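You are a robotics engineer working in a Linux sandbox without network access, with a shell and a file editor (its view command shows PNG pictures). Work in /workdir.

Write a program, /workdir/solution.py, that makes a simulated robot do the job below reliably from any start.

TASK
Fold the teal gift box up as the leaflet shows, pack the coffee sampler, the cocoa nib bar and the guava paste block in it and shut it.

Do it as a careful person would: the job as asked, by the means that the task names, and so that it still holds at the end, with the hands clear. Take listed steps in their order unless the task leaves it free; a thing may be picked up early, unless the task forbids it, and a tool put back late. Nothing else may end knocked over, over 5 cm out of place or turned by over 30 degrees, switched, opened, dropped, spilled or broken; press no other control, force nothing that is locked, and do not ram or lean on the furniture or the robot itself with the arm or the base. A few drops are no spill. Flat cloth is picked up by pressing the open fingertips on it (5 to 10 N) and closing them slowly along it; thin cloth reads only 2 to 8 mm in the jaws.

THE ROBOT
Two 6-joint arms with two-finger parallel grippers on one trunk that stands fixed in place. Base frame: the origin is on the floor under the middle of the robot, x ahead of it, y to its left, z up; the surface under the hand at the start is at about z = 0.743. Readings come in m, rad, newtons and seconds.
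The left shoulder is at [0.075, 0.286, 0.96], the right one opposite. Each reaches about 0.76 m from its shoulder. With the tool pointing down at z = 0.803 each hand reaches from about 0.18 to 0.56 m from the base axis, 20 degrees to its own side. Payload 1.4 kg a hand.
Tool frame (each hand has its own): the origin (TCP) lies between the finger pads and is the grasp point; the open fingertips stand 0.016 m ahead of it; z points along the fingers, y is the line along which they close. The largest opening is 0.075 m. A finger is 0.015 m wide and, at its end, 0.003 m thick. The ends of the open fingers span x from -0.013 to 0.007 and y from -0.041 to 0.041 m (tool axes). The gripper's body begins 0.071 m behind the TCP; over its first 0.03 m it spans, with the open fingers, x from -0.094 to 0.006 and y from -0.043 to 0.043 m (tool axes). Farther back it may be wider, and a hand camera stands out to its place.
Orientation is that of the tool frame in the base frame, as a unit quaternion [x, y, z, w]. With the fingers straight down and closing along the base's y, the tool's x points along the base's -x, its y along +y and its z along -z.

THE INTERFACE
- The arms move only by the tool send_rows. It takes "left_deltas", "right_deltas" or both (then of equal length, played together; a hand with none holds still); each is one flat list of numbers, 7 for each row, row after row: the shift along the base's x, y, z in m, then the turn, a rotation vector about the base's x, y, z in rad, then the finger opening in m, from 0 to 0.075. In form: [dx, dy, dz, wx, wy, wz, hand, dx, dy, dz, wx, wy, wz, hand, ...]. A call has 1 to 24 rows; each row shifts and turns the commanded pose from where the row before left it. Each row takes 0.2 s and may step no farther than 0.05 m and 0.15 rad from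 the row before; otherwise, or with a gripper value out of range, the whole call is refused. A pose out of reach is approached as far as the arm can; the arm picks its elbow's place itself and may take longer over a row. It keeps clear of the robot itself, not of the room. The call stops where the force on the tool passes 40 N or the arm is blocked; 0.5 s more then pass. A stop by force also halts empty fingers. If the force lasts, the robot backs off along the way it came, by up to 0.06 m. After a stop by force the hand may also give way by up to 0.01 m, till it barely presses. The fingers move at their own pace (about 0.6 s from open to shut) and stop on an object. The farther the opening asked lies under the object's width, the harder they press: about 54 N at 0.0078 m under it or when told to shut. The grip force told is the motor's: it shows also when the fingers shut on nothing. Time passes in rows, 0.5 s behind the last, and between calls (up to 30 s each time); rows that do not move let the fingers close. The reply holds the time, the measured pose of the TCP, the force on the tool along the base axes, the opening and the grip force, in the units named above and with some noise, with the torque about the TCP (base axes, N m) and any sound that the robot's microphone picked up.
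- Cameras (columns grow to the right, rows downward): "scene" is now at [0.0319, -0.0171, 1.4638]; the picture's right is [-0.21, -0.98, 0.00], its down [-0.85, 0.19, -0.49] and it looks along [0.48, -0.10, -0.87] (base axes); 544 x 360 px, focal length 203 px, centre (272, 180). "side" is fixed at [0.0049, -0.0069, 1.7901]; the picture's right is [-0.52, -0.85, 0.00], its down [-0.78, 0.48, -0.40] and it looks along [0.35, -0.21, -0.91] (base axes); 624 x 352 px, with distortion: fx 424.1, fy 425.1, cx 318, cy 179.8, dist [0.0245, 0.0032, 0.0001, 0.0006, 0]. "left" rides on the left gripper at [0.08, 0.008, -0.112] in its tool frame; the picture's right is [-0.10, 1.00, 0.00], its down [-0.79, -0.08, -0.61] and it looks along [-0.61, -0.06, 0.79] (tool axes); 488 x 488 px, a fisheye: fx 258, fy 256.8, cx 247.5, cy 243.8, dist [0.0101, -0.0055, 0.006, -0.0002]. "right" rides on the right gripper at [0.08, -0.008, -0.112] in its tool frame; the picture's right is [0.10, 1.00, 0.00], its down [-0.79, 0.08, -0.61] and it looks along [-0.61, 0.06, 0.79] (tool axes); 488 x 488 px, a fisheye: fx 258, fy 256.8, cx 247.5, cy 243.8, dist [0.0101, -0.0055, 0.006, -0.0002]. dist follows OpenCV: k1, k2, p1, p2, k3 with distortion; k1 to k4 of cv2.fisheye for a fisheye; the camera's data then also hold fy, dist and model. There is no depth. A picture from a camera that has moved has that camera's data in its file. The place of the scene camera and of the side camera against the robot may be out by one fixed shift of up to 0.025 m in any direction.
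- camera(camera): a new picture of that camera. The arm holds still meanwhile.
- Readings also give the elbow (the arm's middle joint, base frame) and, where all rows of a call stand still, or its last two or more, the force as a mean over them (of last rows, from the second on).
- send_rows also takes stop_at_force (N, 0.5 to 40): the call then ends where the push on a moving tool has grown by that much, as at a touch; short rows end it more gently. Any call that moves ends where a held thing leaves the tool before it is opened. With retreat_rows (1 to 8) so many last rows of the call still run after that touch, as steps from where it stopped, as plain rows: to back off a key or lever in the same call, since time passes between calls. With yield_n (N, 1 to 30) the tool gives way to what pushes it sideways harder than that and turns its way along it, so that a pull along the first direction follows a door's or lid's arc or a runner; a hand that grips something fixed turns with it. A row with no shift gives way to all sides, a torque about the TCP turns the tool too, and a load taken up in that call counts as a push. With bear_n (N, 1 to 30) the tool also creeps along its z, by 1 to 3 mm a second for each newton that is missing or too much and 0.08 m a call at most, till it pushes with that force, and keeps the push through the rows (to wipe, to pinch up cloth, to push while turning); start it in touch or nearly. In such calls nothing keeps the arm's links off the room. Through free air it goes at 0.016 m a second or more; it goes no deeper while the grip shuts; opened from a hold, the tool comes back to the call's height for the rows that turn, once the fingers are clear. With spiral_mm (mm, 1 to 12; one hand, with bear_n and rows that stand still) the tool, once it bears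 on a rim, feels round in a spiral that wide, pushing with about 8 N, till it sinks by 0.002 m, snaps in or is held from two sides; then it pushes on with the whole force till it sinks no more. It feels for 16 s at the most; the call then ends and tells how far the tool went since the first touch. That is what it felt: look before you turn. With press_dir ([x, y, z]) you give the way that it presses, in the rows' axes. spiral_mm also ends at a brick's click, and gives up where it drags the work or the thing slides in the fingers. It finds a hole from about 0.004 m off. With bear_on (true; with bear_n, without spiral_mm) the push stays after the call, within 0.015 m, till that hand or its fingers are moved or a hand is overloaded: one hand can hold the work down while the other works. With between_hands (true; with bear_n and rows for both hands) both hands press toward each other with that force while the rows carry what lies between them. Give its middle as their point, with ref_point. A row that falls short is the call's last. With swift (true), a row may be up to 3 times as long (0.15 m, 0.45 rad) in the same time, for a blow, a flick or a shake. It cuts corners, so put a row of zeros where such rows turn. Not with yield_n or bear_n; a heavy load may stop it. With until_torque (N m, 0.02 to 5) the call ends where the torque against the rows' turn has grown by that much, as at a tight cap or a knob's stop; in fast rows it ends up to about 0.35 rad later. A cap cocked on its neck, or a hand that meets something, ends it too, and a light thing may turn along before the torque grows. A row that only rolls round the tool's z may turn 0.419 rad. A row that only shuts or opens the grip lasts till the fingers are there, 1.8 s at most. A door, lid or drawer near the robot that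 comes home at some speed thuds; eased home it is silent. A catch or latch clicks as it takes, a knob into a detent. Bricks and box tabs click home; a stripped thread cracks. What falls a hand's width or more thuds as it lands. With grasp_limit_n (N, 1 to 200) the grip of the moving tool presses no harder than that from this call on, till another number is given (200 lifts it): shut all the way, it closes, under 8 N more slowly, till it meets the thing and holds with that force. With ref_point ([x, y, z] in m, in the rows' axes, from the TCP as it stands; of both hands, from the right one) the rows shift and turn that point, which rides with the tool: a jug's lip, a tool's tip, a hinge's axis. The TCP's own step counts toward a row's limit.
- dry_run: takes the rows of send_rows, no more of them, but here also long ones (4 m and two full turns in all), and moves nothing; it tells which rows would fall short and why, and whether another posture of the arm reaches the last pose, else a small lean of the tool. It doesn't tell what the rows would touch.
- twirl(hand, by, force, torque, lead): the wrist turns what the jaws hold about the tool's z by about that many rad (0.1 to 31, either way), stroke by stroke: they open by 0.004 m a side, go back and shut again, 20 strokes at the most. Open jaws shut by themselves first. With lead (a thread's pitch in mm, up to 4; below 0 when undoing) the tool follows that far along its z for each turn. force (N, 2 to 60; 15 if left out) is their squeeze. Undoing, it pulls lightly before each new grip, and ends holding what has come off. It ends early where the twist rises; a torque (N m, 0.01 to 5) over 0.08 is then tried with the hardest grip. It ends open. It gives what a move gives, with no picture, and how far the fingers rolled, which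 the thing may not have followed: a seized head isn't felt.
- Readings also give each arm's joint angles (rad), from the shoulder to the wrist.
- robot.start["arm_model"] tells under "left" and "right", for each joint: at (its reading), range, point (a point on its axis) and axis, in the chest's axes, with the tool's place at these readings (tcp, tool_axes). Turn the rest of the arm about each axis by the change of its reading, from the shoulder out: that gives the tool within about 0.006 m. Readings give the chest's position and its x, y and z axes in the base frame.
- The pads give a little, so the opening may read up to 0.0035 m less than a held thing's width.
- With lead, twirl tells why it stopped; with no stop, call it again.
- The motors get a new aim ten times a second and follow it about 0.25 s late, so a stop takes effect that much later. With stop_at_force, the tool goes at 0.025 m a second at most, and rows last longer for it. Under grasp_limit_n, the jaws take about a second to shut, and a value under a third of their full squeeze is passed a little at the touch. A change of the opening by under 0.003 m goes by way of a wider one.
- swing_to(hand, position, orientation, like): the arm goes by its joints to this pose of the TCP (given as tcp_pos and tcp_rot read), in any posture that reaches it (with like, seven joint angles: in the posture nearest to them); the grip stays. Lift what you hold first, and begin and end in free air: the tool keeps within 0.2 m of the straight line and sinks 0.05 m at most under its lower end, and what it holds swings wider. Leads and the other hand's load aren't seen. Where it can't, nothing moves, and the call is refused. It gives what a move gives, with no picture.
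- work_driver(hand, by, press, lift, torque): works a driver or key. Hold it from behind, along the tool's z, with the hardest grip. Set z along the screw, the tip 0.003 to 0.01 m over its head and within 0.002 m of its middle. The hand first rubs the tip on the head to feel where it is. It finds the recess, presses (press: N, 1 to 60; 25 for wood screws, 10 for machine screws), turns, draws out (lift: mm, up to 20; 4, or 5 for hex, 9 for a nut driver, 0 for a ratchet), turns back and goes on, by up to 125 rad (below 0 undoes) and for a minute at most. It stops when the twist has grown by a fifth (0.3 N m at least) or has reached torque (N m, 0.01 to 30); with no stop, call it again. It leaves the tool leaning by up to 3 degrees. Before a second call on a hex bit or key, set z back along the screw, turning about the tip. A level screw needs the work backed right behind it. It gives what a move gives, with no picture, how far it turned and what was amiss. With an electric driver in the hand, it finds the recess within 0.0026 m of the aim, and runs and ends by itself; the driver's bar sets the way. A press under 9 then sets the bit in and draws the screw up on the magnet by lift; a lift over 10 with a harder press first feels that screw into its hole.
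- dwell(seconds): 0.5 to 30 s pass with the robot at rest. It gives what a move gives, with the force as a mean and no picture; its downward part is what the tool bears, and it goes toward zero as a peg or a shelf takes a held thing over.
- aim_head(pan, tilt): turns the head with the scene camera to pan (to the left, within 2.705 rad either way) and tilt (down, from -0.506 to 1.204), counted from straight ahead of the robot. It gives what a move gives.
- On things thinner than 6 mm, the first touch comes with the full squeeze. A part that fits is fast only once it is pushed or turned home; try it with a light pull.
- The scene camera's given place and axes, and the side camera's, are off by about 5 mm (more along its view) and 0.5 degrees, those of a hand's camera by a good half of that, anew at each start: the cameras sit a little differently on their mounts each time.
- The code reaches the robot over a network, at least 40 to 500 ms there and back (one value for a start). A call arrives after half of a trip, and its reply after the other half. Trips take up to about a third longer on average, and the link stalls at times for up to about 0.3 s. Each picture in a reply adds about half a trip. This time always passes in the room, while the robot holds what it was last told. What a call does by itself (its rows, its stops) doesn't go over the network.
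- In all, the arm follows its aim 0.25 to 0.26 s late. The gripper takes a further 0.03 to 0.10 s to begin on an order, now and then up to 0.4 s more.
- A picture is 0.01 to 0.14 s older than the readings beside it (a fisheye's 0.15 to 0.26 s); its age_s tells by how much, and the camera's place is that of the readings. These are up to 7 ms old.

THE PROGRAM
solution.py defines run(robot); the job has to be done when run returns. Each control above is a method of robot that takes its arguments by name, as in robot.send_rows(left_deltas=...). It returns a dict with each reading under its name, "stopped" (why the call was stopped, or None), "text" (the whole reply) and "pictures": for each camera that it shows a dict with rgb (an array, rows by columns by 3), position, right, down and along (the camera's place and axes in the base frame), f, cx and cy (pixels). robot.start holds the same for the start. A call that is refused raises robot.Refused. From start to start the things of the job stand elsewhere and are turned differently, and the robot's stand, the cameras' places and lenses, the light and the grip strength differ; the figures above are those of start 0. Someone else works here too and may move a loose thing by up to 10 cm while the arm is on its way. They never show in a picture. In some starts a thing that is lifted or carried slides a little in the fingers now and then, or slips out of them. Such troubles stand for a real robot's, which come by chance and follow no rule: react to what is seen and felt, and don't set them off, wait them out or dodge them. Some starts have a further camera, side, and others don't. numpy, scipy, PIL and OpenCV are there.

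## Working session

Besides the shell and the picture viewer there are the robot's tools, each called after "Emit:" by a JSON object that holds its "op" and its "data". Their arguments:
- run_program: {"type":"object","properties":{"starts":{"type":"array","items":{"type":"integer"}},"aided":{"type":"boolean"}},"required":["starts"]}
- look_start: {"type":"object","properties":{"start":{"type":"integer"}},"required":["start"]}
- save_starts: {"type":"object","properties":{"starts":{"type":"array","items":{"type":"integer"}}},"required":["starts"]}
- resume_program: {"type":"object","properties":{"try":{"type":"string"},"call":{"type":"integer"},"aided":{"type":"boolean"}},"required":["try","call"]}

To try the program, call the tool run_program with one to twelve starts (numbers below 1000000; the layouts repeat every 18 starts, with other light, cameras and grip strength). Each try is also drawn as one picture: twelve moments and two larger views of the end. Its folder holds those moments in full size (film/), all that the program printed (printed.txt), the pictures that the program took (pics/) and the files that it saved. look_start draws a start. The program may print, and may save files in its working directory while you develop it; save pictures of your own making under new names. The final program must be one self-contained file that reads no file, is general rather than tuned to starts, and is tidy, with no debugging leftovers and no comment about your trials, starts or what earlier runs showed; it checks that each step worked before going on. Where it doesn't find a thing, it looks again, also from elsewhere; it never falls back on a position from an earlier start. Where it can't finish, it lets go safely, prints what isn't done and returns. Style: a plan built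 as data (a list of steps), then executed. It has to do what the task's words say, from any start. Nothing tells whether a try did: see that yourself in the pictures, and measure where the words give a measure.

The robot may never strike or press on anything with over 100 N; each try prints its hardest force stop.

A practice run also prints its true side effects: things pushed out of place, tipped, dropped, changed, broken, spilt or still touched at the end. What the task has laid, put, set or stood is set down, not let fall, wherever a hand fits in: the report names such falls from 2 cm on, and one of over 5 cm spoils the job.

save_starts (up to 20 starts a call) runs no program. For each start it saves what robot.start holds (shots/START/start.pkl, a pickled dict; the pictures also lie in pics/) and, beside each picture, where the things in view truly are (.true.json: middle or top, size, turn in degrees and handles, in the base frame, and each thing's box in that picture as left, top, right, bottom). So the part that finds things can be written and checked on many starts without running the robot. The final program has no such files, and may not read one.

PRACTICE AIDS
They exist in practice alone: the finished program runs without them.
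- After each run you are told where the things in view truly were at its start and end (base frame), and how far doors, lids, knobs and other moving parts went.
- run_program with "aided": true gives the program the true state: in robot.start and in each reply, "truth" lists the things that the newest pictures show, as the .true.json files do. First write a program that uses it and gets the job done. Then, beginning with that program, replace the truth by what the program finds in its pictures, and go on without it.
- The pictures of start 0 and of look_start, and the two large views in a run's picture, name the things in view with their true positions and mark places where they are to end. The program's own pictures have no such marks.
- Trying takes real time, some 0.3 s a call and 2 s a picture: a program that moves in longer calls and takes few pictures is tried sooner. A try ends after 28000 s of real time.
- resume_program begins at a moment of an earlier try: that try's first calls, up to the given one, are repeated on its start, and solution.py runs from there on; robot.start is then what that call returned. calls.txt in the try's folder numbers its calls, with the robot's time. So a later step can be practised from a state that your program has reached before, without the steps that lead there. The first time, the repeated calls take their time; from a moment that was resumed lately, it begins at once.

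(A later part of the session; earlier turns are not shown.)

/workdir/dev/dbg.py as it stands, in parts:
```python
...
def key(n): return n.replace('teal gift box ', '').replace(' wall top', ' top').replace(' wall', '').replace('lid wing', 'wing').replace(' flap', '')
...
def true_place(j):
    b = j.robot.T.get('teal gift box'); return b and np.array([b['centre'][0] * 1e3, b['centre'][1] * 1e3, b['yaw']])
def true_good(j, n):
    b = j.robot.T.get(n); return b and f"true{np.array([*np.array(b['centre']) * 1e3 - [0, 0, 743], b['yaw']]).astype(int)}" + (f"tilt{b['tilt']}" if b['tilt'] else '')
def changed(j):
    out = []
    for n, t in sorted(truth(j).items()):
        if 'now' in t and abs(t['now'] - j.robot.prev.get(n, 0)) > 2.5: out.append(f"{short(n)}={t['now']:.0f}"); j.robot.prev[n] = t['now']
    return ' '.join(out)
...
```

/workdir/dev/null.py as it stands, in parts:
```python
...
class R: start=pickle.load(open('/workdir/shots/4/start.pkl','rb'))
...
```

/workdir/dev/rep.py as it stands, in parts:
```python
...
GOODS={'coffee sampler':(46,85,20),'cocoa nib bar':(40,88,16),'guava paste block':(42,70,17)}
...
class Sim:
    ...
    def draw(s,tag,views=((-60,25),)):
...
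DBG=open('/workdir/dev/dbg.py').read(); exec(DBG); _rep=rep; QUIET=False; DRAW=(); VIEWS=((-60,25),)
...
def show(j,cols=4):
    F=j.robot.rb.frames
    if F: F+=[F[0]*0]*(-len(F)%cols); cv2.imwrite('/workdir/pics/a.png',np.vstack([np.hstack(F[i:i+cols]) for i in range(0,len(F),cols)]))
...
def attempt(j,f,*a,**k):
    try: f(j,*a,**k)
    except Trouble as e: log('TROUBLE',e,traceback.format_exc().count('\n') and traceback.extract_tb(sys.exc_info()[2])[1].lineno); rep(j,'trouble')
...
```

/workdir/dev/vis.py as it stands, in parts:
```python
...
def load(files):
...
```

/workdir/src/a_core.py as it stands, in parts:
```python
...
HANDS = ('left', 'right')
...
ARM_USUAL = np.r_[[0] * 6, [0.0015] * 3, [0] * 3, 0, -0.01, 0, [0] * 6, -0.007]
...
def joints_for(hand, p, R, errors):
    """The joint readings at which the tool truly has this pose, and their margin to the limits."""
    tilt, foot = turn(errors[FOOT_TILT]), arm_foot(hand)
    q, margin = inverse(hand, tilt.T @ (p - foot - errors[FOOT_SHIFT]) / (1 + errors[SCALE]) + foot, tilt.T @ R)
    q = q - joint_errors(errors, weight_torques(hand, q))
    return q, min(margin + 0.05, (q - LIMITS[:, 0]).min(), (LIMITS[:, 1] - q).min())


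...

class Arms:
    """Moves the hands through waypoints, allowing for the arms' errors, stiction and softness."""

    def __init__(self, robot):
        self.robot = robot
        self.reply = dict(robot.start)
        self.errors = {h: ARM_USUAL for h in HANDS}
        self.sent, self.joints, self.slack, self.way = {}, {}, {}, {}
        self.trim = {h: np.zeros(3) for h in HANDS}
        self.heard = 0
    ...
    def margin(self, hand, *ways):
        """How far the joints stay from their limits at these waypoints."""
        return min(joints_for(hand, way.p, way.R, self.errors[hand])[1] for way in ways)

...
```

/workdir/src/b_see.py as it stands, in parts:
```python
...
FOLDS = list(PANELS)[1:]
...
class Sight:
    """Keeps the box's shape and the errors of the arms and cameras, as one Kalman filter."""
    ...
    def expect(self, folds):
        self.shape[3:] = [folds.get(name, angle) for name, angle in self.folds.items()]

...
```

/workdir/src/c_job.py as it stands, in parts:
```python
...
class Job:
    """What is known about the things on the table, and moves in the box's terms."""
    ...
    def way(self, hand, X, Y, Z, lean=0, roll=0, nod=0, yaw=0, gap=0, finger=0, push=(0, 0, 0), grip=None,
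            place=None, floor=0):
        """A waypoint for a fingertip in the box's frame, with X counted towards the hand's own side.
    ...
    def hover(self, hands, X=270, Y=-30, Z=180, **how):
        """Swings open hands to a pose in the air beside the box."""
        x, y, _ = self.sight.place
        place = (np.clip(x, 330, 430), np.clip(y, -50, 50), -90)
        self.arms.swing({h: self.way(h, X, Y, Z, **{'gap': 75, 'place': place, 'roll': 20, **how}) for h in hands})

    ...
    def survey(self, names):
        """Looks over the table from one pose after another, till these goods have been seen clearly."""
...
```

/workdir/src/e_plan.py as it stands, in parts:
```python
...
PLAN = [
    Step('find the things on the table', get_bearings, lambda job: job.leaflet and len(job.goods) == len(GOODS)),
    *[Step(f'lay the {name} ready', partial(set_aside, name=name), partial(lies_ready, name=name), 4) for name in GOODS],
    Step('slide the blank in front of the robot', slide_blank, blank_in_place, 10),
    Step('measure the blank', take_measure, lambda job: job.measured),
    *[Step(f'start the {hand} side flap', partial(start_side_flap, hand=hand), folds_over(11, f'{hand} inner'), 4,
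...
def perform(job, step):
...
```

```bash
cd /workdir/dev; ls -la | head -60; wc -l rep.py; cat sim.sh; nproc; free -g; cat rep.py
```

```text
total 528
drwxr-xr-x 2 agent agent   4096 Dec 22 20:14 .
drwxr-xr-x 9 agent agent   4096 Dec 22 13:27 ..
-rw-r--r-- 1 agent agent  10658 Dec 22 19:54 b_see_old.py
-rw-r--r-- 1 agent agent   2754 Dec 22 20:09 c_job_old.py
-rw-r--r-- 1 agent agent   1973 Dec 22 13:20 calib.py
-rw-r--r-- 1 agent agent   1142 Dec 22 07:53 cam.py
-rw-r--r-- 1 agent agent   5952 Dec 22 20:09 dbg.py
-rw-r--r-- 1 agent agent   4267 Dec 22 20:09 dbg_old.py
-rw-r--r-- 1 agent agent   1405 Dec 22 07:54 e1.py
-rw-r--r-- 1 agent agent   2525 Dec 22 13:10 e10.py
-rw-r--r-- 1 agent agent   2256 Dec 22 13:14 e11.py
-rw-r--r-- 1 agent agent    818 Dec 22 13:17 e12.py
-rw-r--r-- 1 agent agent   1832 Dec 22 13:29 e13.py
-rw-r--r-- 1 agent agent   1981 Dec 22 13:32 e14.py
-rw-r--r-- 1 agent agent   1952 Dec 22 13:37 e15.py
-rw-r--r-- 1 agent agent   1206 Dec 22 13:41 e16.py
-rw-r--r-- 1 agent agent    770 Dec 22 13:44 e17.py
-rw-r--r-- 1 agent agent   1172 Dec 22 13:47 e18.py
-rw-r--r-- 1 agent agent   1557 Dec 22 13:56 e19.py
-rw-r--r-- 1 agent agent   1117 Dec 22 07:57 e2.py
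-rw-r--r-- 1 agent agent   2501 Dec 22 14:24 e20.py
-rw-r--r-- 1 agent agent    796 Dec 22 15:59 e21.py
-rw-r--r-- 1 agent agent   1058 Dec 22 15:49 e22.py
-rw-r--r-- 1 agent agent    286 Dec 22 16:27 e23.py
-rw-r--r-- 1 agent agent   1165 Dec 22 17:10 e24.py
-rw-r--r-- 1 agent agent   3441 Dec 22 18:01 e25.py
-rw-r--r-- 1 agent agent   2120 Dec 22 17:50 e26.py
-rw-r--r-- 1 agent agent    600 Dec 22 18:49 e27.py
-rw-r--r-- 1 agent agent   2280 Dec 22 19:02 e28.py
-rw-r--r-- 1 agent agent    559 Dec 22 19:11 e29.py
-rw-r--r-- 1 agent agent    950 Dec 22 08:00 e3.py
-rw-r--r-- 1 agent agent   5042 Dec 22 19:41 e30.py
-rw-r--r-- 1 agent agent   1290 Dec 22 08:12 e4.py
-rw-r--r-- 1 agent agent   1669 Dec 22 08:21 e5.py
-rw-r--r-- 1 agent agent   1656 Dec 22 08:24 e6.py
-rw-r--r-- 1 agent agent   2040 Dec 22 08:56 e7.py
-rw-r--r-- 1 agent agent   1342 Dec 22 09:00 e8.py
-rw-r--r-- 1 agent agent   1386 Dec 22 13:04 e9.py
-rw-r--r-- 1 agent agent    357 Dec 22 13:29 env.py
-rw-r--r-- 1 agent agent   1621 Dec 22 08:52 fing.py
-rw-r--r-- 1 agent agent   1230 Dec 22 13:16 fitk.py
-rw-r--r-- 1 agent agent   4034 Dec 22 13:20 flat.py
-rw-r--r-- 1 agent agent    557 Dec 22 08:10 fr.py
-rw-r--r-- 1 agent agent   1379 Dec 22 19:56 g1.py
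-rw-r--r-- 1 agent agent    984 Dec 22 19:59 g2.py
-rw-r--r-- 1 agent agent   1388 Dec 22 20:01 g3.py
-rw-r--r-- 1 agent agent   1631 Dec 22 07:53 kin.py
-rwxr-xr-x 1 agent agent    213 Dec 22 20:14 lg.sh
-rw-r--r-- 1 agent agent   2924 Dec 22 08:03 lib0.py
-rw-r--r-- 1 agent agent   5050 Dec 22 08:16 lib1.py
-rw-r--r-- 1 agent agent   6281 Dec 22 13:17 lib2.py
-rwxr-xr-x 1 agent agent    463 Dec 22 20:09 mk.sh
-rw-r--r-- 1 agent agent    379 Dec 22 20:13 n1.py
-rw-r--r-- 1 agent agent    849 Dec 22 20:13 n2.py
-rw-r--r-- 1 agent agent   1961 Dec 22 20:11 null.py
-rw-r--r-- 1 agent agent   1217 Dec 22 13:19 rect.py
-rw-r--r-- 1 agent agent  15084 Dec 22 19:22 rep.py
-rw-r--r-- 1 agent agent   4530 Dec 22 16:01 s1.py
-rw-r--r-- 1 agent agent   3688 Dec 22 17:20 s2.py
175 rep.py
#!/bin/bash
python3 rep.py | sed -E 's/ ?LIW=1[123] LWT=1[123]//; s/ ?[lr]F.:base=[0-9]+//g; s/ F\[[^]]*\]//' | grep -v '^ *$'
2
               total        used        free      shared  buff/cache   available
Mem:               3           0           3           0           0           3
Swap:              0           0           0
"""My own rough physics stand-in (from measured sizes), for designing moves."""
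import mujoco,sys,pickle,glob,os,io,traceback
SRC=''.join(open(f).read() for f in sorted(glob.glob('/workdir/src/[a-e]_*.py')))
exec(SRC)
np.set_printoptions(precision=1,suppress=True,linewidth=200)
from scipy.spatial import ConvexHull
S=lambda v:' '.join(f'{x:.6g}' for x in np.ravel(v))
def panels():
    P=[('base',None,(0,0),None,[(-96.6,-60),(96.6,-60),(96.6,60),(-96.6,60)])]
    R=lambda x0,x1,y0,y1:[(x0,y0),(x1,y0),(x1,y1),(x0,y1)]
    P+=[('front wall','base',(0,-61.5),(-1,0,0),R(-93.5,93.5,-125.3,-63)),('back wall','base',(0,61.5),(1,0,0),R(-93.5,93.5,63,125.1)),
        ('lid','back wall',(0,126.6),(1,0,0),R(-85.7,85.7,128.1,244.6)),('tuck flap','lid',(0,246.1),(1,0,0),[(-81,247.6),(81,247.6),(81,286),(72,301.5),(63,304),(-63,304),(-72,301.5),(-81,286)])]
    for s,n in((1,'right'),(-1,'left')):
        M=lambda p:[(s*x,y) for x,y in p]; ax=(0,-s,0)
        for t,w in((-1,'front'),(1,'back')): P.append((f'{n} {w} ear',w+' wall',(s*95,0),ax,M([(x,t*y) for x,y in[(96.5,64),(147,64),(150,67),(150,107.5),(126,122),(96.5,124)]])))
        P+=[(n+' outer wall','base',(s*98.1,0),ax,M(R(99.6,161.7,-62.5,62.5))),(n+' wall top',n+' outer wall',(s*163.2,0),ax,M(R(164.7,168.5,-58.7,58.7))),
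            (n+' inner wall',n+' wall top',(s*170,0),ax,M([(171.5,-58.7),(230,-56),(230,56),(171.5,58.7)])),
            (n+' lid wing','lid',(s*87.2,0),ax,M([(88.7,128.5),(99,131.5),(110,137.5),(120,147),(128,157),(141,179),(141,219),(88.7,238)]))]
    return P
PAN=panels(); SEC=[(0,-9,4,2),(28,-36,5,6.5),(45,-60,5,14),(58,-92,6,21),(80,-92,6,24)]
GOODS={'coffee sampler':(46,85,20),'cocoa nib bar':(40,88,16),'guava paste block':(42,70,17)}
def build(place,goods,mu):
    meshes=[]; verts={}
    def mesh(name,v,attr): v=np.array(v,float)/1e3; meshes.append(f'<mesh name="{name}" vertex="{S(v)}"/>'); return f'<geom name="{name}" type="mesh" mesh="{name}" {attr}/>'
    def panel(name):
        _,par,o,ax,poly=next(p for p in PAN if p[0]==name); po=next((p[2] for p in PAN if p[0]==par),None)
        g=mesh(name,[(x-o[0],y-o[1],z) for x,y in poly for z in(-1.5,1.5)],'density="160" contype="1" conaffinity="1"'); kids=''.join(panel(p[0]) for p in PAN if p[1]==name)
        if par is None: return f'<body name="base" pos="{place[0]/1e3} {place[1]/1e3} 0.7445" euler="0 0 {np.radians(place[2])}"><freejoint/>{g}{kids}</body>'
        L=np.ptp(np.array(poly)@np.abs(ax[:2])); k=0.4*L/190*(.6 if 'inner' in name else 1.3 if 'top' in name else 1); hi=2.1 if 'top' in name or 'inner' in name else 3.05
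        return f'<body name="{name}" pos="{(o[0]-po[0])/1e3} {(o[1]-po[1])/1e3} 0"><joint name="{name}" axis="{S(ax)}" stiffness="{k}" damping="{k*.03}" armature="2e-5" range="-1.7 {hi}"/>{g}{kids}</body>'
    def arm(h):
        q0=np.array([0,0,np.pi/2,0,np.pi/2,0]); p,R,P,A=forward(h,q0); x=''; prev=np.zeros(3)
        for i in range(6):
            kp=STIFFNESS[i]/1e3; x+=f'<body name="{h}{i}" pos="{S((P[i]-prev)/1e3)}"><inertial pos="0 0 0" mass="{[1,1,1,.4,.3,.3][i]}" diaginertia=".002 .002 .002"/><joint name="{h}{i}" axis="{S(A[i])}" stiffness="{kp}" damping="{kp*.07}" frictionloss="{kp*STICTION[i]}" solreffriction=".004 1" solimpfriction=".99 .999 .001" armature="{.03 if i<3 else .003}"/>'; prev=P[i]
            if i in(3,4): x+=f'<geom name="{h[0]}wrist{i}" type="sphere" size=".04" contype="1" conaffinity="1"/>'
        a='contype="1" conaffinity="1" mass=".03"'; x+=f'<body name="{h}" pos="{S((p-prev)/1e3)}" quat="{S(np.roll(Rotation.from_matrix(R).as_quat(),1))}">'
        bx=lambda n,x0,x1,y0,y1,h0,h1:mesh(h[0]+n,[(X,Y,16-H) for X in(x0,x1) for Y in(y0,y1) for H in(h0,h1)],a); c=-8*SIDE[h]
        x+=bx('palm',-94,6,-43,43,84,117)+bx('motor',-74,-14,-30,30,117,160)+bx('cam',66,106,c-17,c+17,116,156)+bx('stalk',-14,70,c-8,c+8,135,152)
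        for s in(1,-1):
            x+=f'<body name="{h}f{s}"><joint name="{h}f{s}" type="slide" axis="0 {s} 0" range="-.001 .0376" damping="150" armature="1"/>'
            for i in range(4): x+=mesh(f'{h[0]}F{"+" if s*-SIDE[h]>0 else "-"}{i}',[(X,s*Y,16-H) for H,x0,x1,t in SEC[i:i+2] for X in(x0,x1) for Y in(0,t)],a+f' friction="{mu[1]}"')
            x+='</body>'
        return x+'</body>'*7
    body=panel('base')+arm('left')+arm('right')
    for n,(x,y,a) in goods.items(): body+=f'<body name="{n}" pos="{x/1e3} {y/1e3} {.743+GOODS[n][2]/2e3}" euler="0 0 {np.radians(a)}"><freejoint/><geom name="{n}" type="box" size="{S(np.array(GOODS[n])/2e3)}" mass=".05"/></body>'
    eq=''.join(f'<joint joint1="{h}f1" joint2="{h}f-1" solref=".004 1"/>' for h in HANDS); ex=''.join(f'<exclude body1="{h}f1" body2="{h}f-1"/><exclude body1="{h}" body2="{h}4"/><exclude body1="{h}" body2="{h}3"/><exclude body1="{h}3" body2="{h}4"/><exclude body1="{h} outer wall" body2="{h} inner wall"/>' for h in HANDS)
    return f'''<mujoco><compiler angle="radian"/><option timestep="0.001" integrator="implicitfast" cone="elliptic" impratio="10"/><default><geom friction="{mu[0]}" solref=".003 1" solimp=".99 .999 .0005"/></default><asset>{''.join(meshes)}</asset>
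<worldbody><geom name="table" type="plane" size="1 1 .1" pos="0 0 .743" friction="{mu[2]}"/><geom name="platform" type="box" size=".15 .5 .008" pos="0 0 .885"/>{body}</worldbody><equality>{eq}</equality><contact>{ex}</contact></mujoco>'''
short=lambda n:''.join(w[0] for w in n.split()).upper() if ' ' in n else n
class Sim:
    Refused=RuntimeError
    def __init__(s,place=(350,0,-90),folds={},goods={},seed=None,mu=(.5,.55,.35),err=1.):
        s.m=m=mujoco.MjModel.from_xml_string(build(place,goods,mu)); s.d=d=mujoco.MjData(m); s.goods=goods
        s.cr=[p[0] for p in PAN[1:]]; s.ci=np.array([m.joint(n).qposadr[0] for n in s.cr]); s.cmd={}; s.lim=dict(left=54.,right=54.); s.g={}; s.hits={}; s.frames=[]; s.lock=set(); s.off={}
        s.q0=np.array([0,0,np.pi/2,0,np.pi/2,0]); s.qi={h:m.joint(h+'0').qposadr[0]+np.arange(6) for h in HANDS}; s.vi={h:m.joint(h+'0').dofadr[0]+np.arange(6) for h in HANDS}
        for n,a in folds.items(): i=s.ci[[short(c) for c in s.cr].index(n)]; d.qpos[i]=m.qpos_spring[i]=np.radians(a)
        rng=np.random.default_rng(seed)
        for h in HANDS:
            s.cmd[h]=(np.array([300,-290.*SIDE[h],960]),DOWN); q=inverse(h,*s.cmd[h])[0]; d.qpos[s.qi[h]]=m.qpos_spring[s.qi[h]]=q-s.q0; s.g[h]=75
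            for f in(1,-1): d.joint(f'{h}f{f}').qpos=.0375
            s.off[h]=np.zeros(6) if seed is None else rng.normal(size=6)*[.003,.002,.002,.004,.004,.008]*err
        s.gj={h:[m.joint(f'{h}f{f}') for f in(1,-1)] for h in HANDS}; s.armv=np.concatenate([np.r_[s.vi[h],[j.dofadr[0] for j in s.gj[h]]] for h in HANDS]); s.names=[m.geom(i).name for i in range(m.ngeom)]
        s.aim={h:d.qpos[s.qi[h]].copy() for h in HANDS}; mujoco.mj_forward(m,d); s.tick(10); s.start=s.reply()
    def force(s,h):
        q=s.d.qpos[s.qi[h]]; p,R,P,A=forward(h,q+s.q0); J=np.vstack([np.cross(A,p-P).T/1e3,A.T]); return -np.linalg.lstsq(J.T,STIFFNESS/1e3*(s.m.qpos_spring[s.qi[h]]-q-.07*s.d.qvel[s.vi[h]]),rcond=.01)[0]
    def tick(s,n):
        m,d=s.m,s.d; f=np.zeros(6)
        for _ in range(n):
            d.qfrc_applied[s.armv]=d.qfrc_bias[s.armv]
            for h in HANDS:
                m.qpos_spring[s.qi[h]]+=(s.aim[h]-m.qpos_spring[s.qi[h]])*.07; g=sum(d.qpos[j.qposadr[0]] for j in s.gj[h])*1e3; e=s.g[h]-g-(8 if s.g[h]<.5 else 0)
                for j in s.gj[h]: d.qfrc_applied[j.dofadr[0]]+=np.clip(e*(3 if abs(e)<2 else 6.9),-s.lim[h],20)
            th=d.qpos[s.ci]; st=m.qpos_spring[s.ci]; y=.24; tgt=np.where(th>y,.57*(th-y),-9); slow=np.where(th>y,.6*(th-.045),-9)
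            st=np.maximum(st,tgt); st+=np.maximum(slow-st,0)*.01/3; st=np.minimum(st,th+.2)
            for h in HANDS:
                i=[s.cr.index(f'{h} {n}') for n in('outer wall','wall top','inner wall')]
                if h in s.lock or th[i].min()>1.3 and th[i].sum()>4.6: s.lock.add(h); st[i]=np.pi/2; m.jnt_stiffness[[m.joint(s.cr[k]).id for k in i]]=5
            m.qpos_spring[s.ci]=st; mujoco.mj_step(m,d,10)
            if _%5==0:
                for k,(a,b) in enumerate(d.contact.geom):
                    a,b=s.names[a],s.names[b]; hand=lambda n:n[0] in'lr' and ' ' not in n and n!='lid'
                    if hand(b): a,b=b,a
                    if hand(a): mujoco.mj_contactForce(m,d,k,f); key=(a[:3] if a[1]=='F' and a[3] in'01' else a)+':'+short(b); s.hits[key]=max(s.hits.get(key,0),f[0])
    def reply(s,stopped=None):
        d=s.d; r=dict(time=d.time,stopped=stopped,text=stopped or'',pictures={})
        for h in HANDS:
            p,R=forward(h,d.qpos[s.qi[h]]+s.q0-s.off[h])[:2]; F=s.force(h); r.update({h+'_tcp_pos':p/1e3,h+'_tcp_rot':Rotation.from_matrix(R).as_quat(),h+'_force':F[:3],h+'_torque':F[3:],h+'_grip_width':sum(d.qpos[j.qposadr[0]] for j in s.gj[h]),h+'_grip_force':0})
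        T=[]
        for n in['base',*s.goods]: b=d.body(n); R=b.xmat.reshape(3,3); T.append(dict(name='teal gift box' if n=='base' else n,centre=b.xpos.round(4),yaw=round(np.degrees(np.arctan2(R[1,0],R[0,0])),1),tilt=int(np.degrees(np.arccos(min(1,R[2,2]))))))
        r['truth']=T+[dict(name='teal gift box '+n,now=np.degrees(d.qpos[i])) for n,i in zip(s.cr,s.ci)]; return r
    def send_rows(s,grasp_limit_n=None,**k):
        D={h:np.reshape(k[h+'_deltas'],(-1,7)) for h in HANDS if h+'_deltas' in k}; s.tick(10)
        for i in range(len(next(iter(D.values())))):
            for t in range(2):
                for h,r in D.items():
                    if grasp_limit_n: s.lim[h]=min(54,grasp_limit_n*.8)
                    p,R=s.cmd[h]; s.cmd[h]=(p+r[i,:3]*500,turn(r[i,3:6]/2)@R); s.aim[h]=inverse(h,*s.cmd[h])[0]-s.q0+s.off[h]; s.g[h]=r[i,6]*1e3
                s.tick(10)
            if any(np.linalg.norm(s.force(h)[:3])>40 for h in HANDS):
                for h in HANDS: s.aim[h]=s.d.qpos[s.qi[h]].copy(); s.cmd[h]=forward(h,s.aim[h]+s.q0-s.off[h])[:2]
                s.tick(50); return s.reply(f'force stop in row {i}')
            if len(D[h])<3 and i==len(D[h])-1 and any(abs(s.g[h]-sum(s.d.qpos[j.qposadr[0]] for j in s.gj[h])*1e3)>3 for h in D): s.tick(80)
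        s.tick(50); return s.reply()
    def dwell(s,seconds):
        s.tick(50); th=s.d.qpos[s.ci]; st=s.m.qpos_spring[s.ci]; s.m.qpos_spring[s.ci]=st+np.maximum(np.where(th>.24,.6*(th-.045),-9)-st,0)*(1-np.exp(-seconds/3)); s.tick(30); s.d.time+=seconds; return s.reply()
    def camera(s,camera): return {'pictures':{camera:None}}
    def aim_head(s,**k): return s.reply()
    def draw(s,tag,views=((-60,25),)):
        m,d=s.m,s.d; c=d.body('base').xpos+[0,0,.07]; out=[]
        for az,el in views:
            V=rot_x(el-90)@rot_z(90+az); im=np.full((300,380,3),235,np.uint8); Z=np.full((300,380),-9.)
            for g in range(2,m.ngeom):
                if m.geom_type[g]==7: i=m.geom_dataid[g]; v=m.mesh_vert[m.mesh_vertadr[i]:][:m.mesh_vertnum[i]]
                elif m.geom_type[g]==6: v=np.array([[a,b,e] for a in(-1,1) for b in(-1,1) for e in(-1,1)])*m.geom_size[g]
                else: continue
                v=(v@d.geom_xmat[g].reshape(3,3).T+d.geom_xpos[g]-c)@V.T; H=ConvexHull(v); n=s.names[g]; col=np.array((200,190,60) if n in s.cr+['base'] else (60,60,220) if n in s.goods else (120,120,120) if n[0]=='r' else (110,150,190))
                for t,e in zip(H.simplices,H.equations):
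                    if e[2]<.02: continue
                    k=np.zeros((300,380),np.uint8); cv2.fillConvexPoly(k,np.int32(v[t,:2]*[850,-850]+[190,160]),1); y,x=np.nonzero(k); z=np.minimum(-(e[0]*(x-190)/850-e[1]*(y-160)/850+e[3])/e[2],v[t,2].max()); ok=z>Z[y,x]
                    Z[y[ok],x[ok]]=z[ok]; im[y[ok],x[ok]]=col*(.65+.35*e[:3]@[.4,.7,.6])
            im[(np.abs(cv2.Laplacian(Z,-1))>.012)]=30; cv2.putText(im,str(tag),(3,14),0,.5,(0,0,0)); s.frames.append(im)
DBG=open('/workdir/dev/dbg.py').read(); exec(DBG); _rep=rep; QUIET=False; DRAW=(); VIEWS=((-60,25),)
def log(*a):
    if not QUIET: print(*a)
def rep(j,tag='',hand=None,finger=0):
    s=j.robot.rb; _rep(j,tag,hand,finger)
    if s.hits: log('       ',*[f'{k}={v:.0f}' for k,v in s.hits.items() if v>.3]); s.hits={}
    if str(tag) in DRAW: s.draw(tag,VIEWS)
def snap(*a): pass
def save(*a): pass
def start(**k):
    j=begin(Sim(**k)); j.sight.state[:]=0; j.gauge=np.zeros(3); cheat(j)
    for h in HANDS: j.arms.restart(h,75)
    return j
def show(j,cols=4):
    F=j.robot.rb.frames
    if F: F+=[F[0]*0]*(-len(F)%cols); cv2.imwrite('/workdir/pics/a.png',np.vstack([np.hstack(F[i:i+cols]) for i in range(0,len(F),cols)]))
def setq(j,folds=None,**ways):
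    s=j.robot.rb; m,d=s.m,s.d; mg=9
    if folds is not None:
        d.qpos[s.ci]=0
        for n,a in folds.items(): d.qpos[s.ci[[short(c) for c in s.cr].index(n)]]=np.radians(a)
    for h,w in ways.items():
        q,k=inverse(h,w.p,w.R); mg=min(mg,k); d.qpos[s.qi[h]]=q-s.q0
        for f in(1,-1): d.joint(f'{h}f{f}').qpos=w.grip/2e3
    mujoco.mj_kinematics(m,d); return mg
def clr(j,h,skip=(),other=False):
    s=j.robot.rb; m,d=s.m,s.d; N=s.names; hand=lambda n:n[0] in'lr' and ' ' not in n and n!='lid'; out=[]
    A=[i for i,n in enumerate(N) if hand(n) and n[0]==h[0]]; B=[i for i,n in enumerate(N) if not hand(n) or other and n[0]!=h[0]]
    for a in A:
        for b in B:
            if b>0 and np.linalg.norm(d.geom_xpos[a]-d.geom_xpos[b])>m.geom_rbound[a]+m.geom_rbound[b]+.03: continue
            key=N[a][1:]+':'+short(N[b])
            v=mujoco.mj_geomDistance(m,d,a,b,.04,None)*1e3
            if N[a][1]=='F' and N[a][3]=='0' and (short(N[b]) in skip or b==0) and v>-1: continue
            out.append((round(v,1),key))
    return sorted(out)
SHORT={'front':'FW','back':'BW','lid':'lid','tuck':'TF',**{f'{h} {a}':h[0].upper()+b for h in HANDS for a,b in(('front ear','FE'),('back ear','BE'),('wing','LW'),('outer','OW'),('top','WT'),('inner','IW'))}}
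def dp(j,hand,steps,wayf,foldf,skip,leans,nods,rolls,cap=14,smooth=.04,others={},most=99):
    import itertools
    G=np.array(list(itertools.product(leans,nods,rolls)),float); Rs=Rotation.from_matrix([j.way(hand,0,0,0,lean=a,nod=b,roll=c).R for a,b,c in G]).as_quat(); D=np.degrees(2*np.arccos(np.clip(np.abs(Rs@Rs.T),0,1)))
    def one(a,g):
        mg=setq(j,{SHORT[k]:v for k,v in {**j.sight.folds,**foldf(a)}.items()},**others,**{hand:wayf(a,lean=g[0],nod=g[1],roll=g[2])})
        return mg,([x for x in clr(j,hand,skip,bool(others)) if x[0]!=0]+[(40,'')] if mg>.1 else [(-30,'ik')])
    cost=0; back=[]
    for a in steps:
        c=np.array([(cap-min(cap,cl[0][0],mg*50))**2/cap for mg,cl in(one(a,g) for g in G)])
        T=np.add(cost,np.zeros(len(G)))[:,None]+smooth*D**2/30+(D>most)*99; back.append(T.argmin(0)); cost=T.min(0)+c
    k=cost.argmin(); out=[]
    for b in back[::-1]: out.append(G[k]); k=b[k]
    for a,g in zip(steps,out[::-1]): mg,cl=one(a,g); print(a,'lean,nod,roll',g,round(mg,2),cl[:3])
def attempt(j,f,*a,**k):
    try: f(j,*a,**k)
    except Trouble as e: log('TROUBLE',e,traceback.format_exc().count('\n') and traceback.extract_tb(sys.exc_info()[2])[1].lineno); rep(j,'trouble')
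if __name__=='__main__': exec(sys.stdin.read())
```

```bash
cd /workdir/dev; cat v.py; ls ../runs/060_start16 | grep -E 'shot.*_(11|12|13)' | tr '\n' ' '; ls ../runs/060_start16/film;  ls ../runs/060_start13 | grep -E 'shot.*_(11|12|13)' | tr '\n' ' '; ls ../runs/060_start16 | grep -v -E 'shot|state'
```

```text
import sys,glob,pickle,cv2,numpy as np
def lastrun(): return sorted(glob.glob('/workdir/runs/*'),key=lambda p:int(p.split('/')[-1].split('_')[0]))[-1]
def mont(ims,cols,w=None):
    H=max(i.shape[0] for i in ims);W=max(i.shape[1] for i in ims)
    ims=[cv2.copyMakeBorder(i,0,H-i.shape[0],0,W-i.shape[1],0) for i in ims]
    while len(ims)%cols: ims.append(np.zeros_like(ims[0]))
    return np.vstack([np.hstack(ims[i:i+cols]) for i in range(0,len(ims),cols)])
if __name__=='__main__':
    d=lastrun() if sys.argv[1]=='-' else glob.glob('/workdir/runs/'+sys.argv[1]+'*')[0]
    fs=sorted(glob.glob(d+'/shot*.pkl')); cols=int(sys.argv[2]); sc=float(sys.argv[3])
    sel=sys.argv[4:]
    if sel:
        out=[]
        for a in sel:
            if a[0].isdigit():
                lo,hi=(a.split('-')+[a])[:2]; out+=[f for f in fs if int(lo)<=int(f.split('shot')[-1][:3])<=int(hi)]
            else: out+=[f for f in fs if a in f.split('/')[-1]]
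        fs=out
    ims=[]
    for f in fs:
        r=pickle.load(open(f,'rb')); n,c=list(r['pictures'].items())[0]; im=c['rgb']
        if n in('left','right'): im=im[:400]
        im=(255*(im/255.)**0.8).astype(np.uint8)
        k=sc*488/im.shape[1]
        im=cv2.resize(im,None,fx=k,fy=k,interpolation=cv2.INTER_CUBIC if k>1 else cv2.INTER_AREA)
        cv2.putText(im,f.split('/')[-1][4:-4],(3,14),0,0.5,(255,255,0),1); ims.append(im)
    cv2.imwrite('/workdir/pics/a.png',mont(ims,cols)[...,::-1])
shot072_11a_left.pkl shot073_11a_right.pkl shot074_11a_scene.pkl shot075_12a_left.pkl shot076_12a_right.pkl shot077_12a_scene.pkl shot078_13a_left.pkl shot079_13a_right.pkl shot080_13a_scene.pkl 00_0s.png
01_55s.png
02_103s.png
03_194s.png
04_351s.png
05_472s.png
06_552s.png
07_699s.png
08_877s.png
09_982s.png
10_1027s.png
11_1120s.png
shot090_11a_left.pkl shot091_11a_right.pkl shot092_11a_scene.pkl shot093_11a_left.pkl shot094_11a_right.pkl shot095_11a_scene.pkl shot096_12a_left.pkl shot097_12a_right.pkl shot098_12a_scene.pkl shot099_12a_left.pkl shot100_12a_right.pkl shot101_12a_scene.pkl shot102_12b_left.pkl shot103_12b_right.pkl shot104_12b_scene.pkl shot105_12c_left.pkl shot106_12c_right.pkl shot107_12c_scene.pkl shot108_12c_left.pkl shot109_12c_right.pkl shot110_12c_scene.pkl calls.txt
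film
film.png
log.txt
pics
printed.txt
solution.py
```

```bash
cd /workdir/dev; python3 v.py 060_start16 3 0.9 72-77; cp ../pics/a.png ../pics/b.png; python3 v.py 060_start13 3 0.9 96-101
```

```text
(no output)
```

View /workdir/pics/b.png

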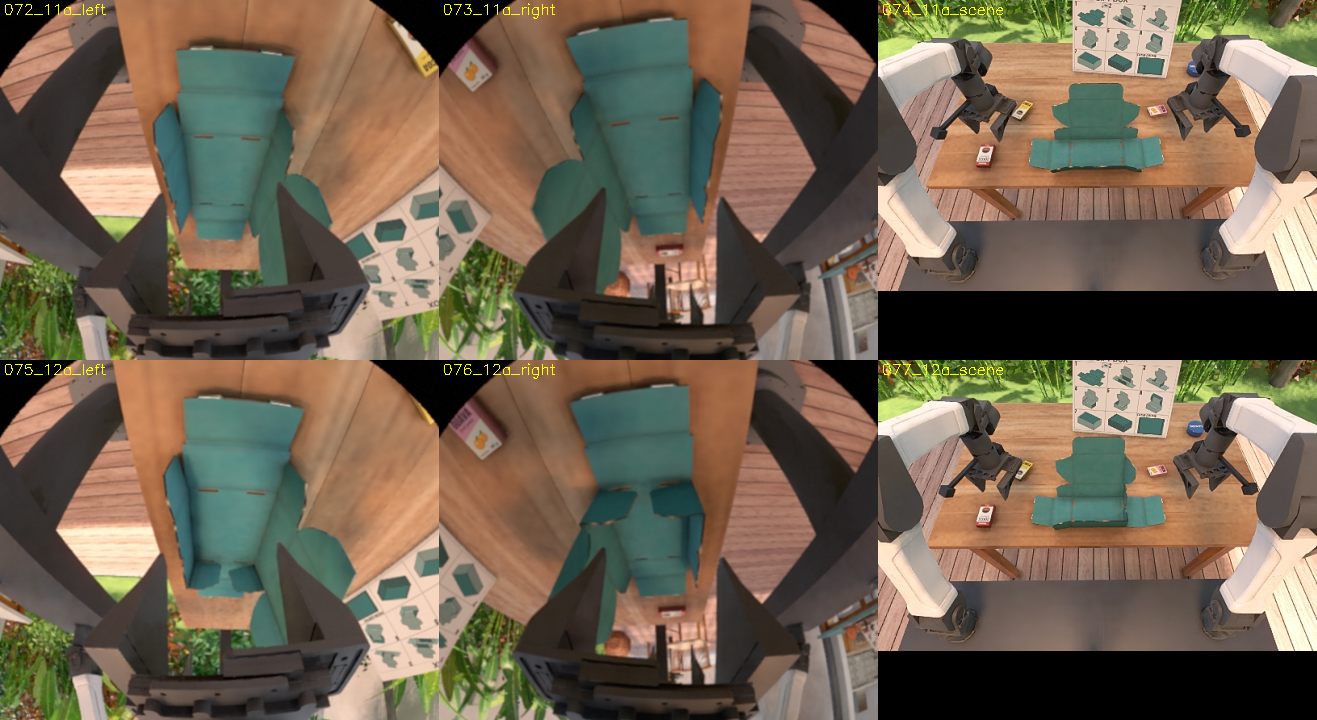

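View /workdir/pics/a.png

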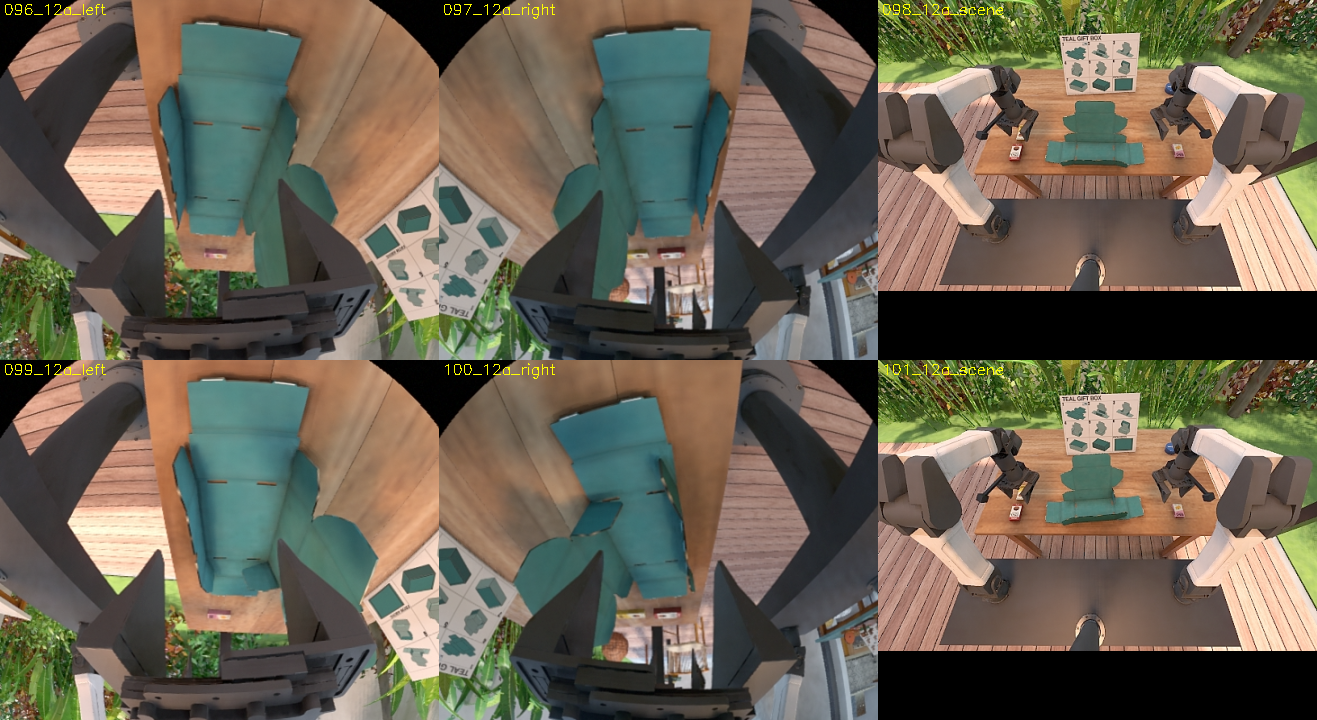

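```bash
cd /workdir/dev; cp rep.py rep_old.py; python3 - <<'E'
s=open('rep.py').read()
a=s.index("DBG=open("); b=s.index("def show(")
new='''DBG=open('/workdir/dev/dbg.py').read(); exec(DBG); _rep=rep; _tab=tab; QUIET=False; DRAW=(); VIEWS=((-60,25),); LINES=[]
import builtins
def log(*a):
    LINES.append(' '.join(str(x) for x in a))
    if not QUIET: builtins.print(LINES[-1])
print=builtins.print
def hits(j,tag):
    s=j.robot.rb; h=[f'{k}={v:.0f}' for k,v in s.hits.items() if v>.3 and not re.match(r'.F.:base',k)]; s.hits={}
    if h: log('       ',*h)
    if str(tag) in DRAW: s.draw(tag,VIEWS)
def rep(j,tag='',hand=None,finger=0): _rep(j,tag,hand,finger); hits(j,tag)
def tab(j,tag,hand): _tab(j,tag,hand); hits(j,tag)
def snap(*a): pass
def save(*a): pass
class Spy:
    def __init__(s,rb): s.rb=rb; s.start=s.last=rb.start; s.Refused=rb.Refused; s.n=0; s.prev={}; s.note(rb.start)
    def note(s,r): s.last=r; s.T={key(t['name']):dict(t,n=s.n) for t in r['truth']}; return r
    def __getattr__(s,name):
        def call(**k): s.n+=1; return s.note(getattr(s.rb,name)(**k))
        return call
def cheat(j,noise=1):
    s=j.robot.rb; T=j.robot.T; r=s.rng
    j.sight.place[:]=true_place(j)+noise*(s.bias+r.normal(size=3)*[.6,.6,.3]); j.sight.shape[3:]=[T[n]['now']+noise*r.normal()*(1.5 if n in('back','lid','front') else 2.5) for n in FOLDS]
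    j.sight.expect({f'{h} {part}':90 for h in j.clicked for part in('outer','top','inner','front ear','back ear')})
def fake_look(j,before,loose=(),spread=3,scene=True):
    j.to_look(); j.hover(HANDS,300,-20,170); cheat(j); rep(j,'look')
def fake_spot(j,view,name,*a,**k):
    t=j.robot.T[name]; j.goods[name]=np.r_[t['centre'][:2]*1e3,t['yaw']]+j.robot.rb.rng.normal(size=3)*[1.5,1.5,1]; log('  spot',true_good(j,name)); return .9
Job.look=fake_look; Job.spot=fake_spot; Sight.take=lambda *a:None; Job.find_blank=lambda j:(cheat(j),rep(j,'blank')); Job.survey=lambda j,names:[fake_spot(j,0,n) for n in names]
if not hasattr(Job,'to_look'): Job.to_look=lambda j:j.hover(HANDS,165,-10,170,lean=25,roll=80)
def start(clicked=(),**k):
    global ARM_USUAL; ARM_USUAL=ARM_USUAL*0
    s=Sim(**k); s.lock|=set(clicked); j=Job(Spy(s)); j.leaflet=700; j.measured=True; j.clicked=set(clicked); cheat(j,k.get('seed') is not None); j.survey(s.goods); changed(j)
    return j
def steps(j,a,b=None):
    try:
        for st in PLAN[a:(b or a)+1]: perform(j,st)
        log('FINISHED',j.count); return True
    except Trouble as e: log('EXC',e,j.count); return False
'''
s=s[:a]+new+s[b:]
s=s.replace("GOODS={'coffee sampler':(46,85,20),'cocoa nib bar':(40,88,16),'guava paste block':(42,70,17)}","GSZ={n:g.size for n,g in GOODS.items()}").replace("GOODS[n][2]","GSZ[n][2]").replace("np.array(GOODS[n])","np.array(GSZ[n])")
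s=s.replace("rng=np.random.default_rng(seed)","s.rng=rng=np.random.default_rng(seed); s.bias=rng.normal(size=3)*[.8,.8,.3]*err; s.clicks=0")
s=s.replace("s.lock.add(h); st[i]","s.clicks+=h not in s.lock; s.lock.add(h); st[i]")
s=s.replace("text=stopped or''","text=(stopped or'')+' click'*s.clicks").replace("        T=[]\n","        T=[]; s.clicks=0\n")
s=s.replace("def attempt(j,f,*a,**k):","def tryit(j,f,*a,**k):")
open('rep.py','w').write(s)
E
time python3 rep.py <<'E'
j=start(place=(416,-17,-89),folds=dict(FW=88,BW=87,LIW=20,RIW=22,LFE=-10,RFE=-13))
steps(j,12)
j=start(place=(404,-5,-91),folds=dict(FW=89,BW=78,LIW=14,RIW=14,LFE=-10,RFE=-12))
steps(j,12)
E
```

```text
Traceback (most recent call last):
  File "/workdir/dev/rep.py", line 4, in <module>
    exec(SRC)
    ~~~~^^^^^
  File "<string>", line 781, in <module>
NameError: name 'GOODS' is not defined. Did you mean: 'FOLDS'?

real	0m0.715s
user	0m0.616s
sys	0m0.132s
```

```bash
cd /workdir/dev; sed -i "s#src/\[a-e\]_\*.py#src/*.py#" rep.py; time python3 rep.py <<'E'
j=start(place=(416,-17,-89),folds=dict(FW=88,BW=87,LIW=20,RIW=22,LFE=-10,RFE=-13))
steps(j,12)
j=start(place=(404,-5,-91),folds=dict(FW=89,BW=78,LIW=14,RIW=14,LFE=-10,RFE=-12))
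steps(j,12)
E
```

```text
== 12a fold the right ears in call 0 t=0
  6 back top r[87 71 46] g-3 F[15 -5  7] box[422  30 -86] back=93 lid=17 RBE=20 RW=107
        rF-:RBE=7 rF+:RBE=6 rpalm:RLW=6 lpalm:lid=6 rF-2:RLW=11 rF-3:RLW=11 rF+2:RLW=9 rF+3:RLW=9 lwrist4:TF=1
  10 front top r[ 60 -49  19] g-3 F[ 2 -7  2] box[418  27 -88] back=81 lid=6 RBE=16 RW=65
        rF-2:RLW=5 rF-3:RLW=5 rF+2:RLW=5 rF+3:RLW=5 rF-:RBE=5 lwrist4:TF=1 rF+:RBE=5 rpalm:RLW=1
  15 look  box[418  27 -88] back=87 lid=9 RW=63
        rpalm:RLW=1 rF+3:RLW=3
== 12b fold the right ears in call 15 t=65
-- bring [415.   0. -90.]
  25 look  box[416  17 -88] back=58 lid=28
        rpalm:RLW=6 lF-:LOW=21 rF-:ROW=26 lF+:LOW=10
  31 back top r[72 75 57] g-3 F[ 8 -5  6] box[420  33 -83] back=48 lid=34 RBE=103 RW=91
        rF-:RBE=3 rF+:RBE=3 rF-2:RLW=3 rF-3:RLW=0 rF+2:RLW=8 rF+3:RLW=4
  35 front top r[ 65 -26  22] g-3 F[ 6 -4  4] box[420  33 -83] back=57 lid=28 RBE=66 RFE=130 RW=64
        rF-:RBE=3 rF+:RBE=5 rF-:RFE=3 rF+:RFE=5
  40 look  box[420  33 -83] RFE=76
        rF+:RFE=4
== 12c fold the right ears in call 40 t=149
-- bring [415.   0. -90.]
  50 look  box[420  28 -83] back=8 lid=52 RBE=44 RW=61
        rF-2:RLW=23 rF+:RFE=2 lF-:LOW=13 rF-3:RLW=8 lpalm:lid=7 rF-:ROW=19
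-- bring [415.   0. -90.]
  59 look  box[412  11 -89] 
        rF+:RFE=4 lF-:LOW=23 rF-:ROW=19 rF-:RFE=4
  65 back top r[85 94 46] g-3 F[ 9 -3  6] box[411  11 -89] back=4 lid=50 RBE=109 RW=104
        rF-:RBE=0 rF+:RBE=7
  70 look  box[411  11 -88] back=8 lid=52 RBE=64 RW=61
        rF+:RBE=7
EXC it did not work in 3 tries {12: 3}
== 12a fold the right ears in call 0 t=0
  6 back top r[89 86 64] g-4 F[21 -5 12] box[410  42 -95] back=74 lid=51 RBE=15 RW=54 tuck=-14
        rF-:RBE=1 rF+:RBE=4 rF-2:RLW=22 rF-3:RLW=22 rpalm:RLW=15 lpalm:lid=16 rF-2:lid=16 rF-3:lid=16 lwrist4:TF=3
  10 front top r[ 57 -39  29] g-3 F[ 5 -7  6] box[408  41 -96] back=41 lid=59 RW=68 tuck=-5
        lpalm:lid=15 rF-3:lid=12 lwrist4:TF=3 rpalm:RLW=10 rF-3:RLW=14 rF-2:RLW=4 rF+:RBE=2 rF+3:RLW=1
  15 look  box[408  40 -96] back=51 lid=34 RW=39
        rpalm:RLW=5
== 12b fold the right ears in call 15 t=65
-- bring [415.   0. -90.]
  25 look  box[407  21 -95] back=8
        rF+2:RLW=2 rpalm:RLW=7 lF-:LOW=16 rF-:ROW=18
  31 back top r[66 81 40] g-3 F[ 7 -3  4] box[407  23 -95] RBE=133
        rF-:RBE=2 rF+:RBE=4
  35 front top r[ 69 -35  16] g-3 F[ 7 -4  3] box[407  23 -95] RBE=78 RFE=137
        rF+:RBE=3 rF-:RFE=6 rF+:RFE=5
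  40 look  box[407  24 -95] RFE=81
        rF+:RFE=4
FINISHED {12: 2}
real	0m30.014s
user	0m30.138s
sys	0m0.064s
```

```bash
cd /workdir/dev; python3 - <<'E'
import re
p='../src/a_core.py'; s=open(p).read()
s=s.replace('''class Arms:
    """Moves''','''# The corners of a hand's camera, body and wrist, in tool axes.
HAND_CORNERS = np.array([(x, s * y, z) for x, y, z in ((106, 25, -100), (106, 25, -140), (-94, 43, -60), (-94, 43, -100),
                                                       (6, 43, -70), (-84, 40, -180), (-4, 40, -180)) for s in (1, -1)])


def room_to_stand(way):
    """How far the hand stays in front of the robot's own stand."""
    x, _, z = (way.p + HAND_CORNERS @ way.R.T).T
    return (x - np.interp(z, [930, 1000], [160, 140])).min()


class Arms:
    """Moves''')
s=s.replace('''        """How far the joints stay from their limits at these waypoints."""
        return min(joints_for(hand, way.p, way.R, self.errors[hand])[1] for way in ways)''','''        """How far the joints stay from their limits at these waypoints, and the hand from the stand (rad or dm)."""
        return min(min(joints_for(hand, way.p, way.R, self.errors[hand])[1], room_to_stand(way) / 100) for way in ways)''')
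open(p,'w').write(s)
E
cat null.py n1.py n2.py; python3 - <<'E'
import json,glob
for f in glob.glob('/workdir/shots/11/**/*scene*.true.json',recursive=True)[:1]:
    d=json.load(open(f)); d=d if isinstance(d,list) else d.get('things',d)
    for t in d:
        if 'now' not in t: print(t)
E
```

```text
import glob,pickle,sys,json
exec(''.join(open(f).read() for f in sorted(glob.glob('/workdir/src/*.py'))))
np.set_printoptions(precision=2, suppress=True, linewidth=220, legacy='1.25')
def nop(*a,**k): pass
log=rep=tab=snap=gauge=compare=true_good=nop
W=[]
def note_margin(arms,h,ways):
    w=min(ways,key=lambda w:arms.margin(h,w)); f=sys._getframe(); names=[]
    while f and len(names)<6: names.append(f.f_code.co_name); f=f.f_back
    q=joints_for(h,w.p,w.R,arms.errors[h])[0]; k=np.argmin(np.minimum(q-LIMITS[:,0],LIMITS[:,1]-q))
    W.append((arms.margin(h,w),h[0],f"j{k+1}{'-' if q[k]-LIMITS[k,0]<LIMITS[k,1]-q[k] else '+'}",len(W))); raise Done(ways)
class Done(Exception): pass
_move=Arms.move
def move(self,paths,**k):
    for h in paths:
        try: _move(self,{h:paths[h]},step=30)
        except Done as d: self.way[h]=d.args[0][-1]
Arms.move=move; Arms.pose=lambda s,h: s.way[h][:2] if h in s.way else s.reading(h); Arms.wait=nop; Arms.opening=lambda s,h: s.way[h].grip if h in s.way else 75
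class R: start=pickle.load(open('/workdir/shots/4/start.pkl','rb'))
UP={'front':88,'back':84}; EARS={**UP,**{f'{h} {w} ear':88 for h in HANDS for w in ENDS}}; DONE={**EARS,**{f'{h} {p}':90 for h in HANDS for p in('outer','top','inner')}}
def trial(f,folds,place,clicked=()):
    j=Job(R); j.sight.place[:]=place; j.sight.expect(folds); j.clicked=set(clicked); j.hover(HANDS,300,-20,170); W.clear(); f(j); return min(W)
def scan(name,f,folds,clicked=(),cs=range(290,451,20)):
    print(f'{name:10s}',' '.join('%5.2f%s%s'%min(trial(f,folds,(c,y,-90+a),clicked) for y,a in((0,0),(20,6),(-20,-6),(20,-6),(-20,6)))[:3] for c in cs))
def packing(j):
    for n,(e,s,t) in SLOTS.items():
        h='right' if n[0]=='g' else 'left'; o,B=frame(j.sight.place)
        at=lambda X,up: at_good(j,n,Hold(h,0,24,0),np.r_[o[:2]+B[:2,:2]@[X,2],j.sight.place[2]],up+3,0,t)
        j.arms.swing({h:at(SIDE[h]*250,45)}); j.go(h,at(SIDE[h]*190,90),at(e,90),at(s,0),at(s,107))
exec(open('null.py').read())
cs=range(310,411,10)
for y,a in((0,0),(10,3),(-10,-3),(10,-3),(-10,3)):
  print(y,a)
  for name,f,folds in(('tuck',fold_tuck,DONE),('wings1',start_wings,DONE),('wings2',fold_wings,{**DONE,'left wing':50,'right wing':50}),('shut',shut,{**DONE,'tuck':76})):
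    print(f'{name:7s}',' '.join('%5.2f%s%s%02d'%trial(f,folds,(c,y,-90+a)) for c in cs[::2]))
exec(open('null.py').read())
for k in range(18):
    T={}
    for f in glob.glob(f'/workdir/shots/{k}/**/*.true.json',recursive=True):
        for t in json.load(open(f))['things']: T[t['name']]=t
    j=Job(R); P=lambda n:np.array([T[n]['centre'][0]*1e3,T[n]['centre'][1]*1e3,T[n]['yaw']]); j.sight.place[:]=P('teal gift box'); j.goods={n:P(n) for n in GOODS}
    j.leaflet=[655,690,690,640,680,665,755,610,760,725,615,605,665,800,630,710,830,735][k]; out=[]
    for n in GOODS:
        if lies_ready(j,n): out.append('ready'); continue
        h=best_hold(j,n,range(-10,51,10),(400,np.sign(j.goods[n][1])*410)); out.append(h and h[1:])
    p=j.sight.place.copy(); st=[]
    while not blank_in_place(j): g=next_stroke(j,j.sight.place); W.clear(); drag(j,g); j.sight.place[:]=g; st.append((g.round().tolist(),round(min(W)[0],2)))
    print(k,out,st)
{'name': 'teal gift box', 'centre': [0.263, -0.136, 0.744], 'size': [0.196, 0.123, 0.003], 'yaw': -122.0, 'tilt': 0, 'foot_top_z': [0.743, 0.746], 'box': [253, 157, 323, 203]}
{'name': 'coffee sampler', 'centre': [0.22, 0.16, 0.753], 'size': [0.046, 0.085, 0.02], 'yaw': -90.0, 'tilt': 0, 'foot_top_z': [0.743, 0.763], 'box': [185, 201, 206, 229]}
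{'name': 'teal gift box inside', 'top': [0.267, -0.138, 0.746], 'size': [0.152, 0.096], 'yaw': -122.0}
{'name': 'cocoa nib bar', 'centre': [0.485, 0.256, 0.751], 'size': [0.04, 0.088, 0.016], 'yaw': -20.0, 'tilt': 0, 'foot_top_z': [0.743, 0.759], 'box': [141, 141, 172, 156]}
{'name': 'guava paste block', 'centre': [0.38, -0.412, 0.751], 'size': [0.042, 0.07, 0.017], 'yaw': 143.0, 'tilt': 0, 'foot_top_z': [0.743, 0.76], 'box': [345, 123, 369, 141]}
```

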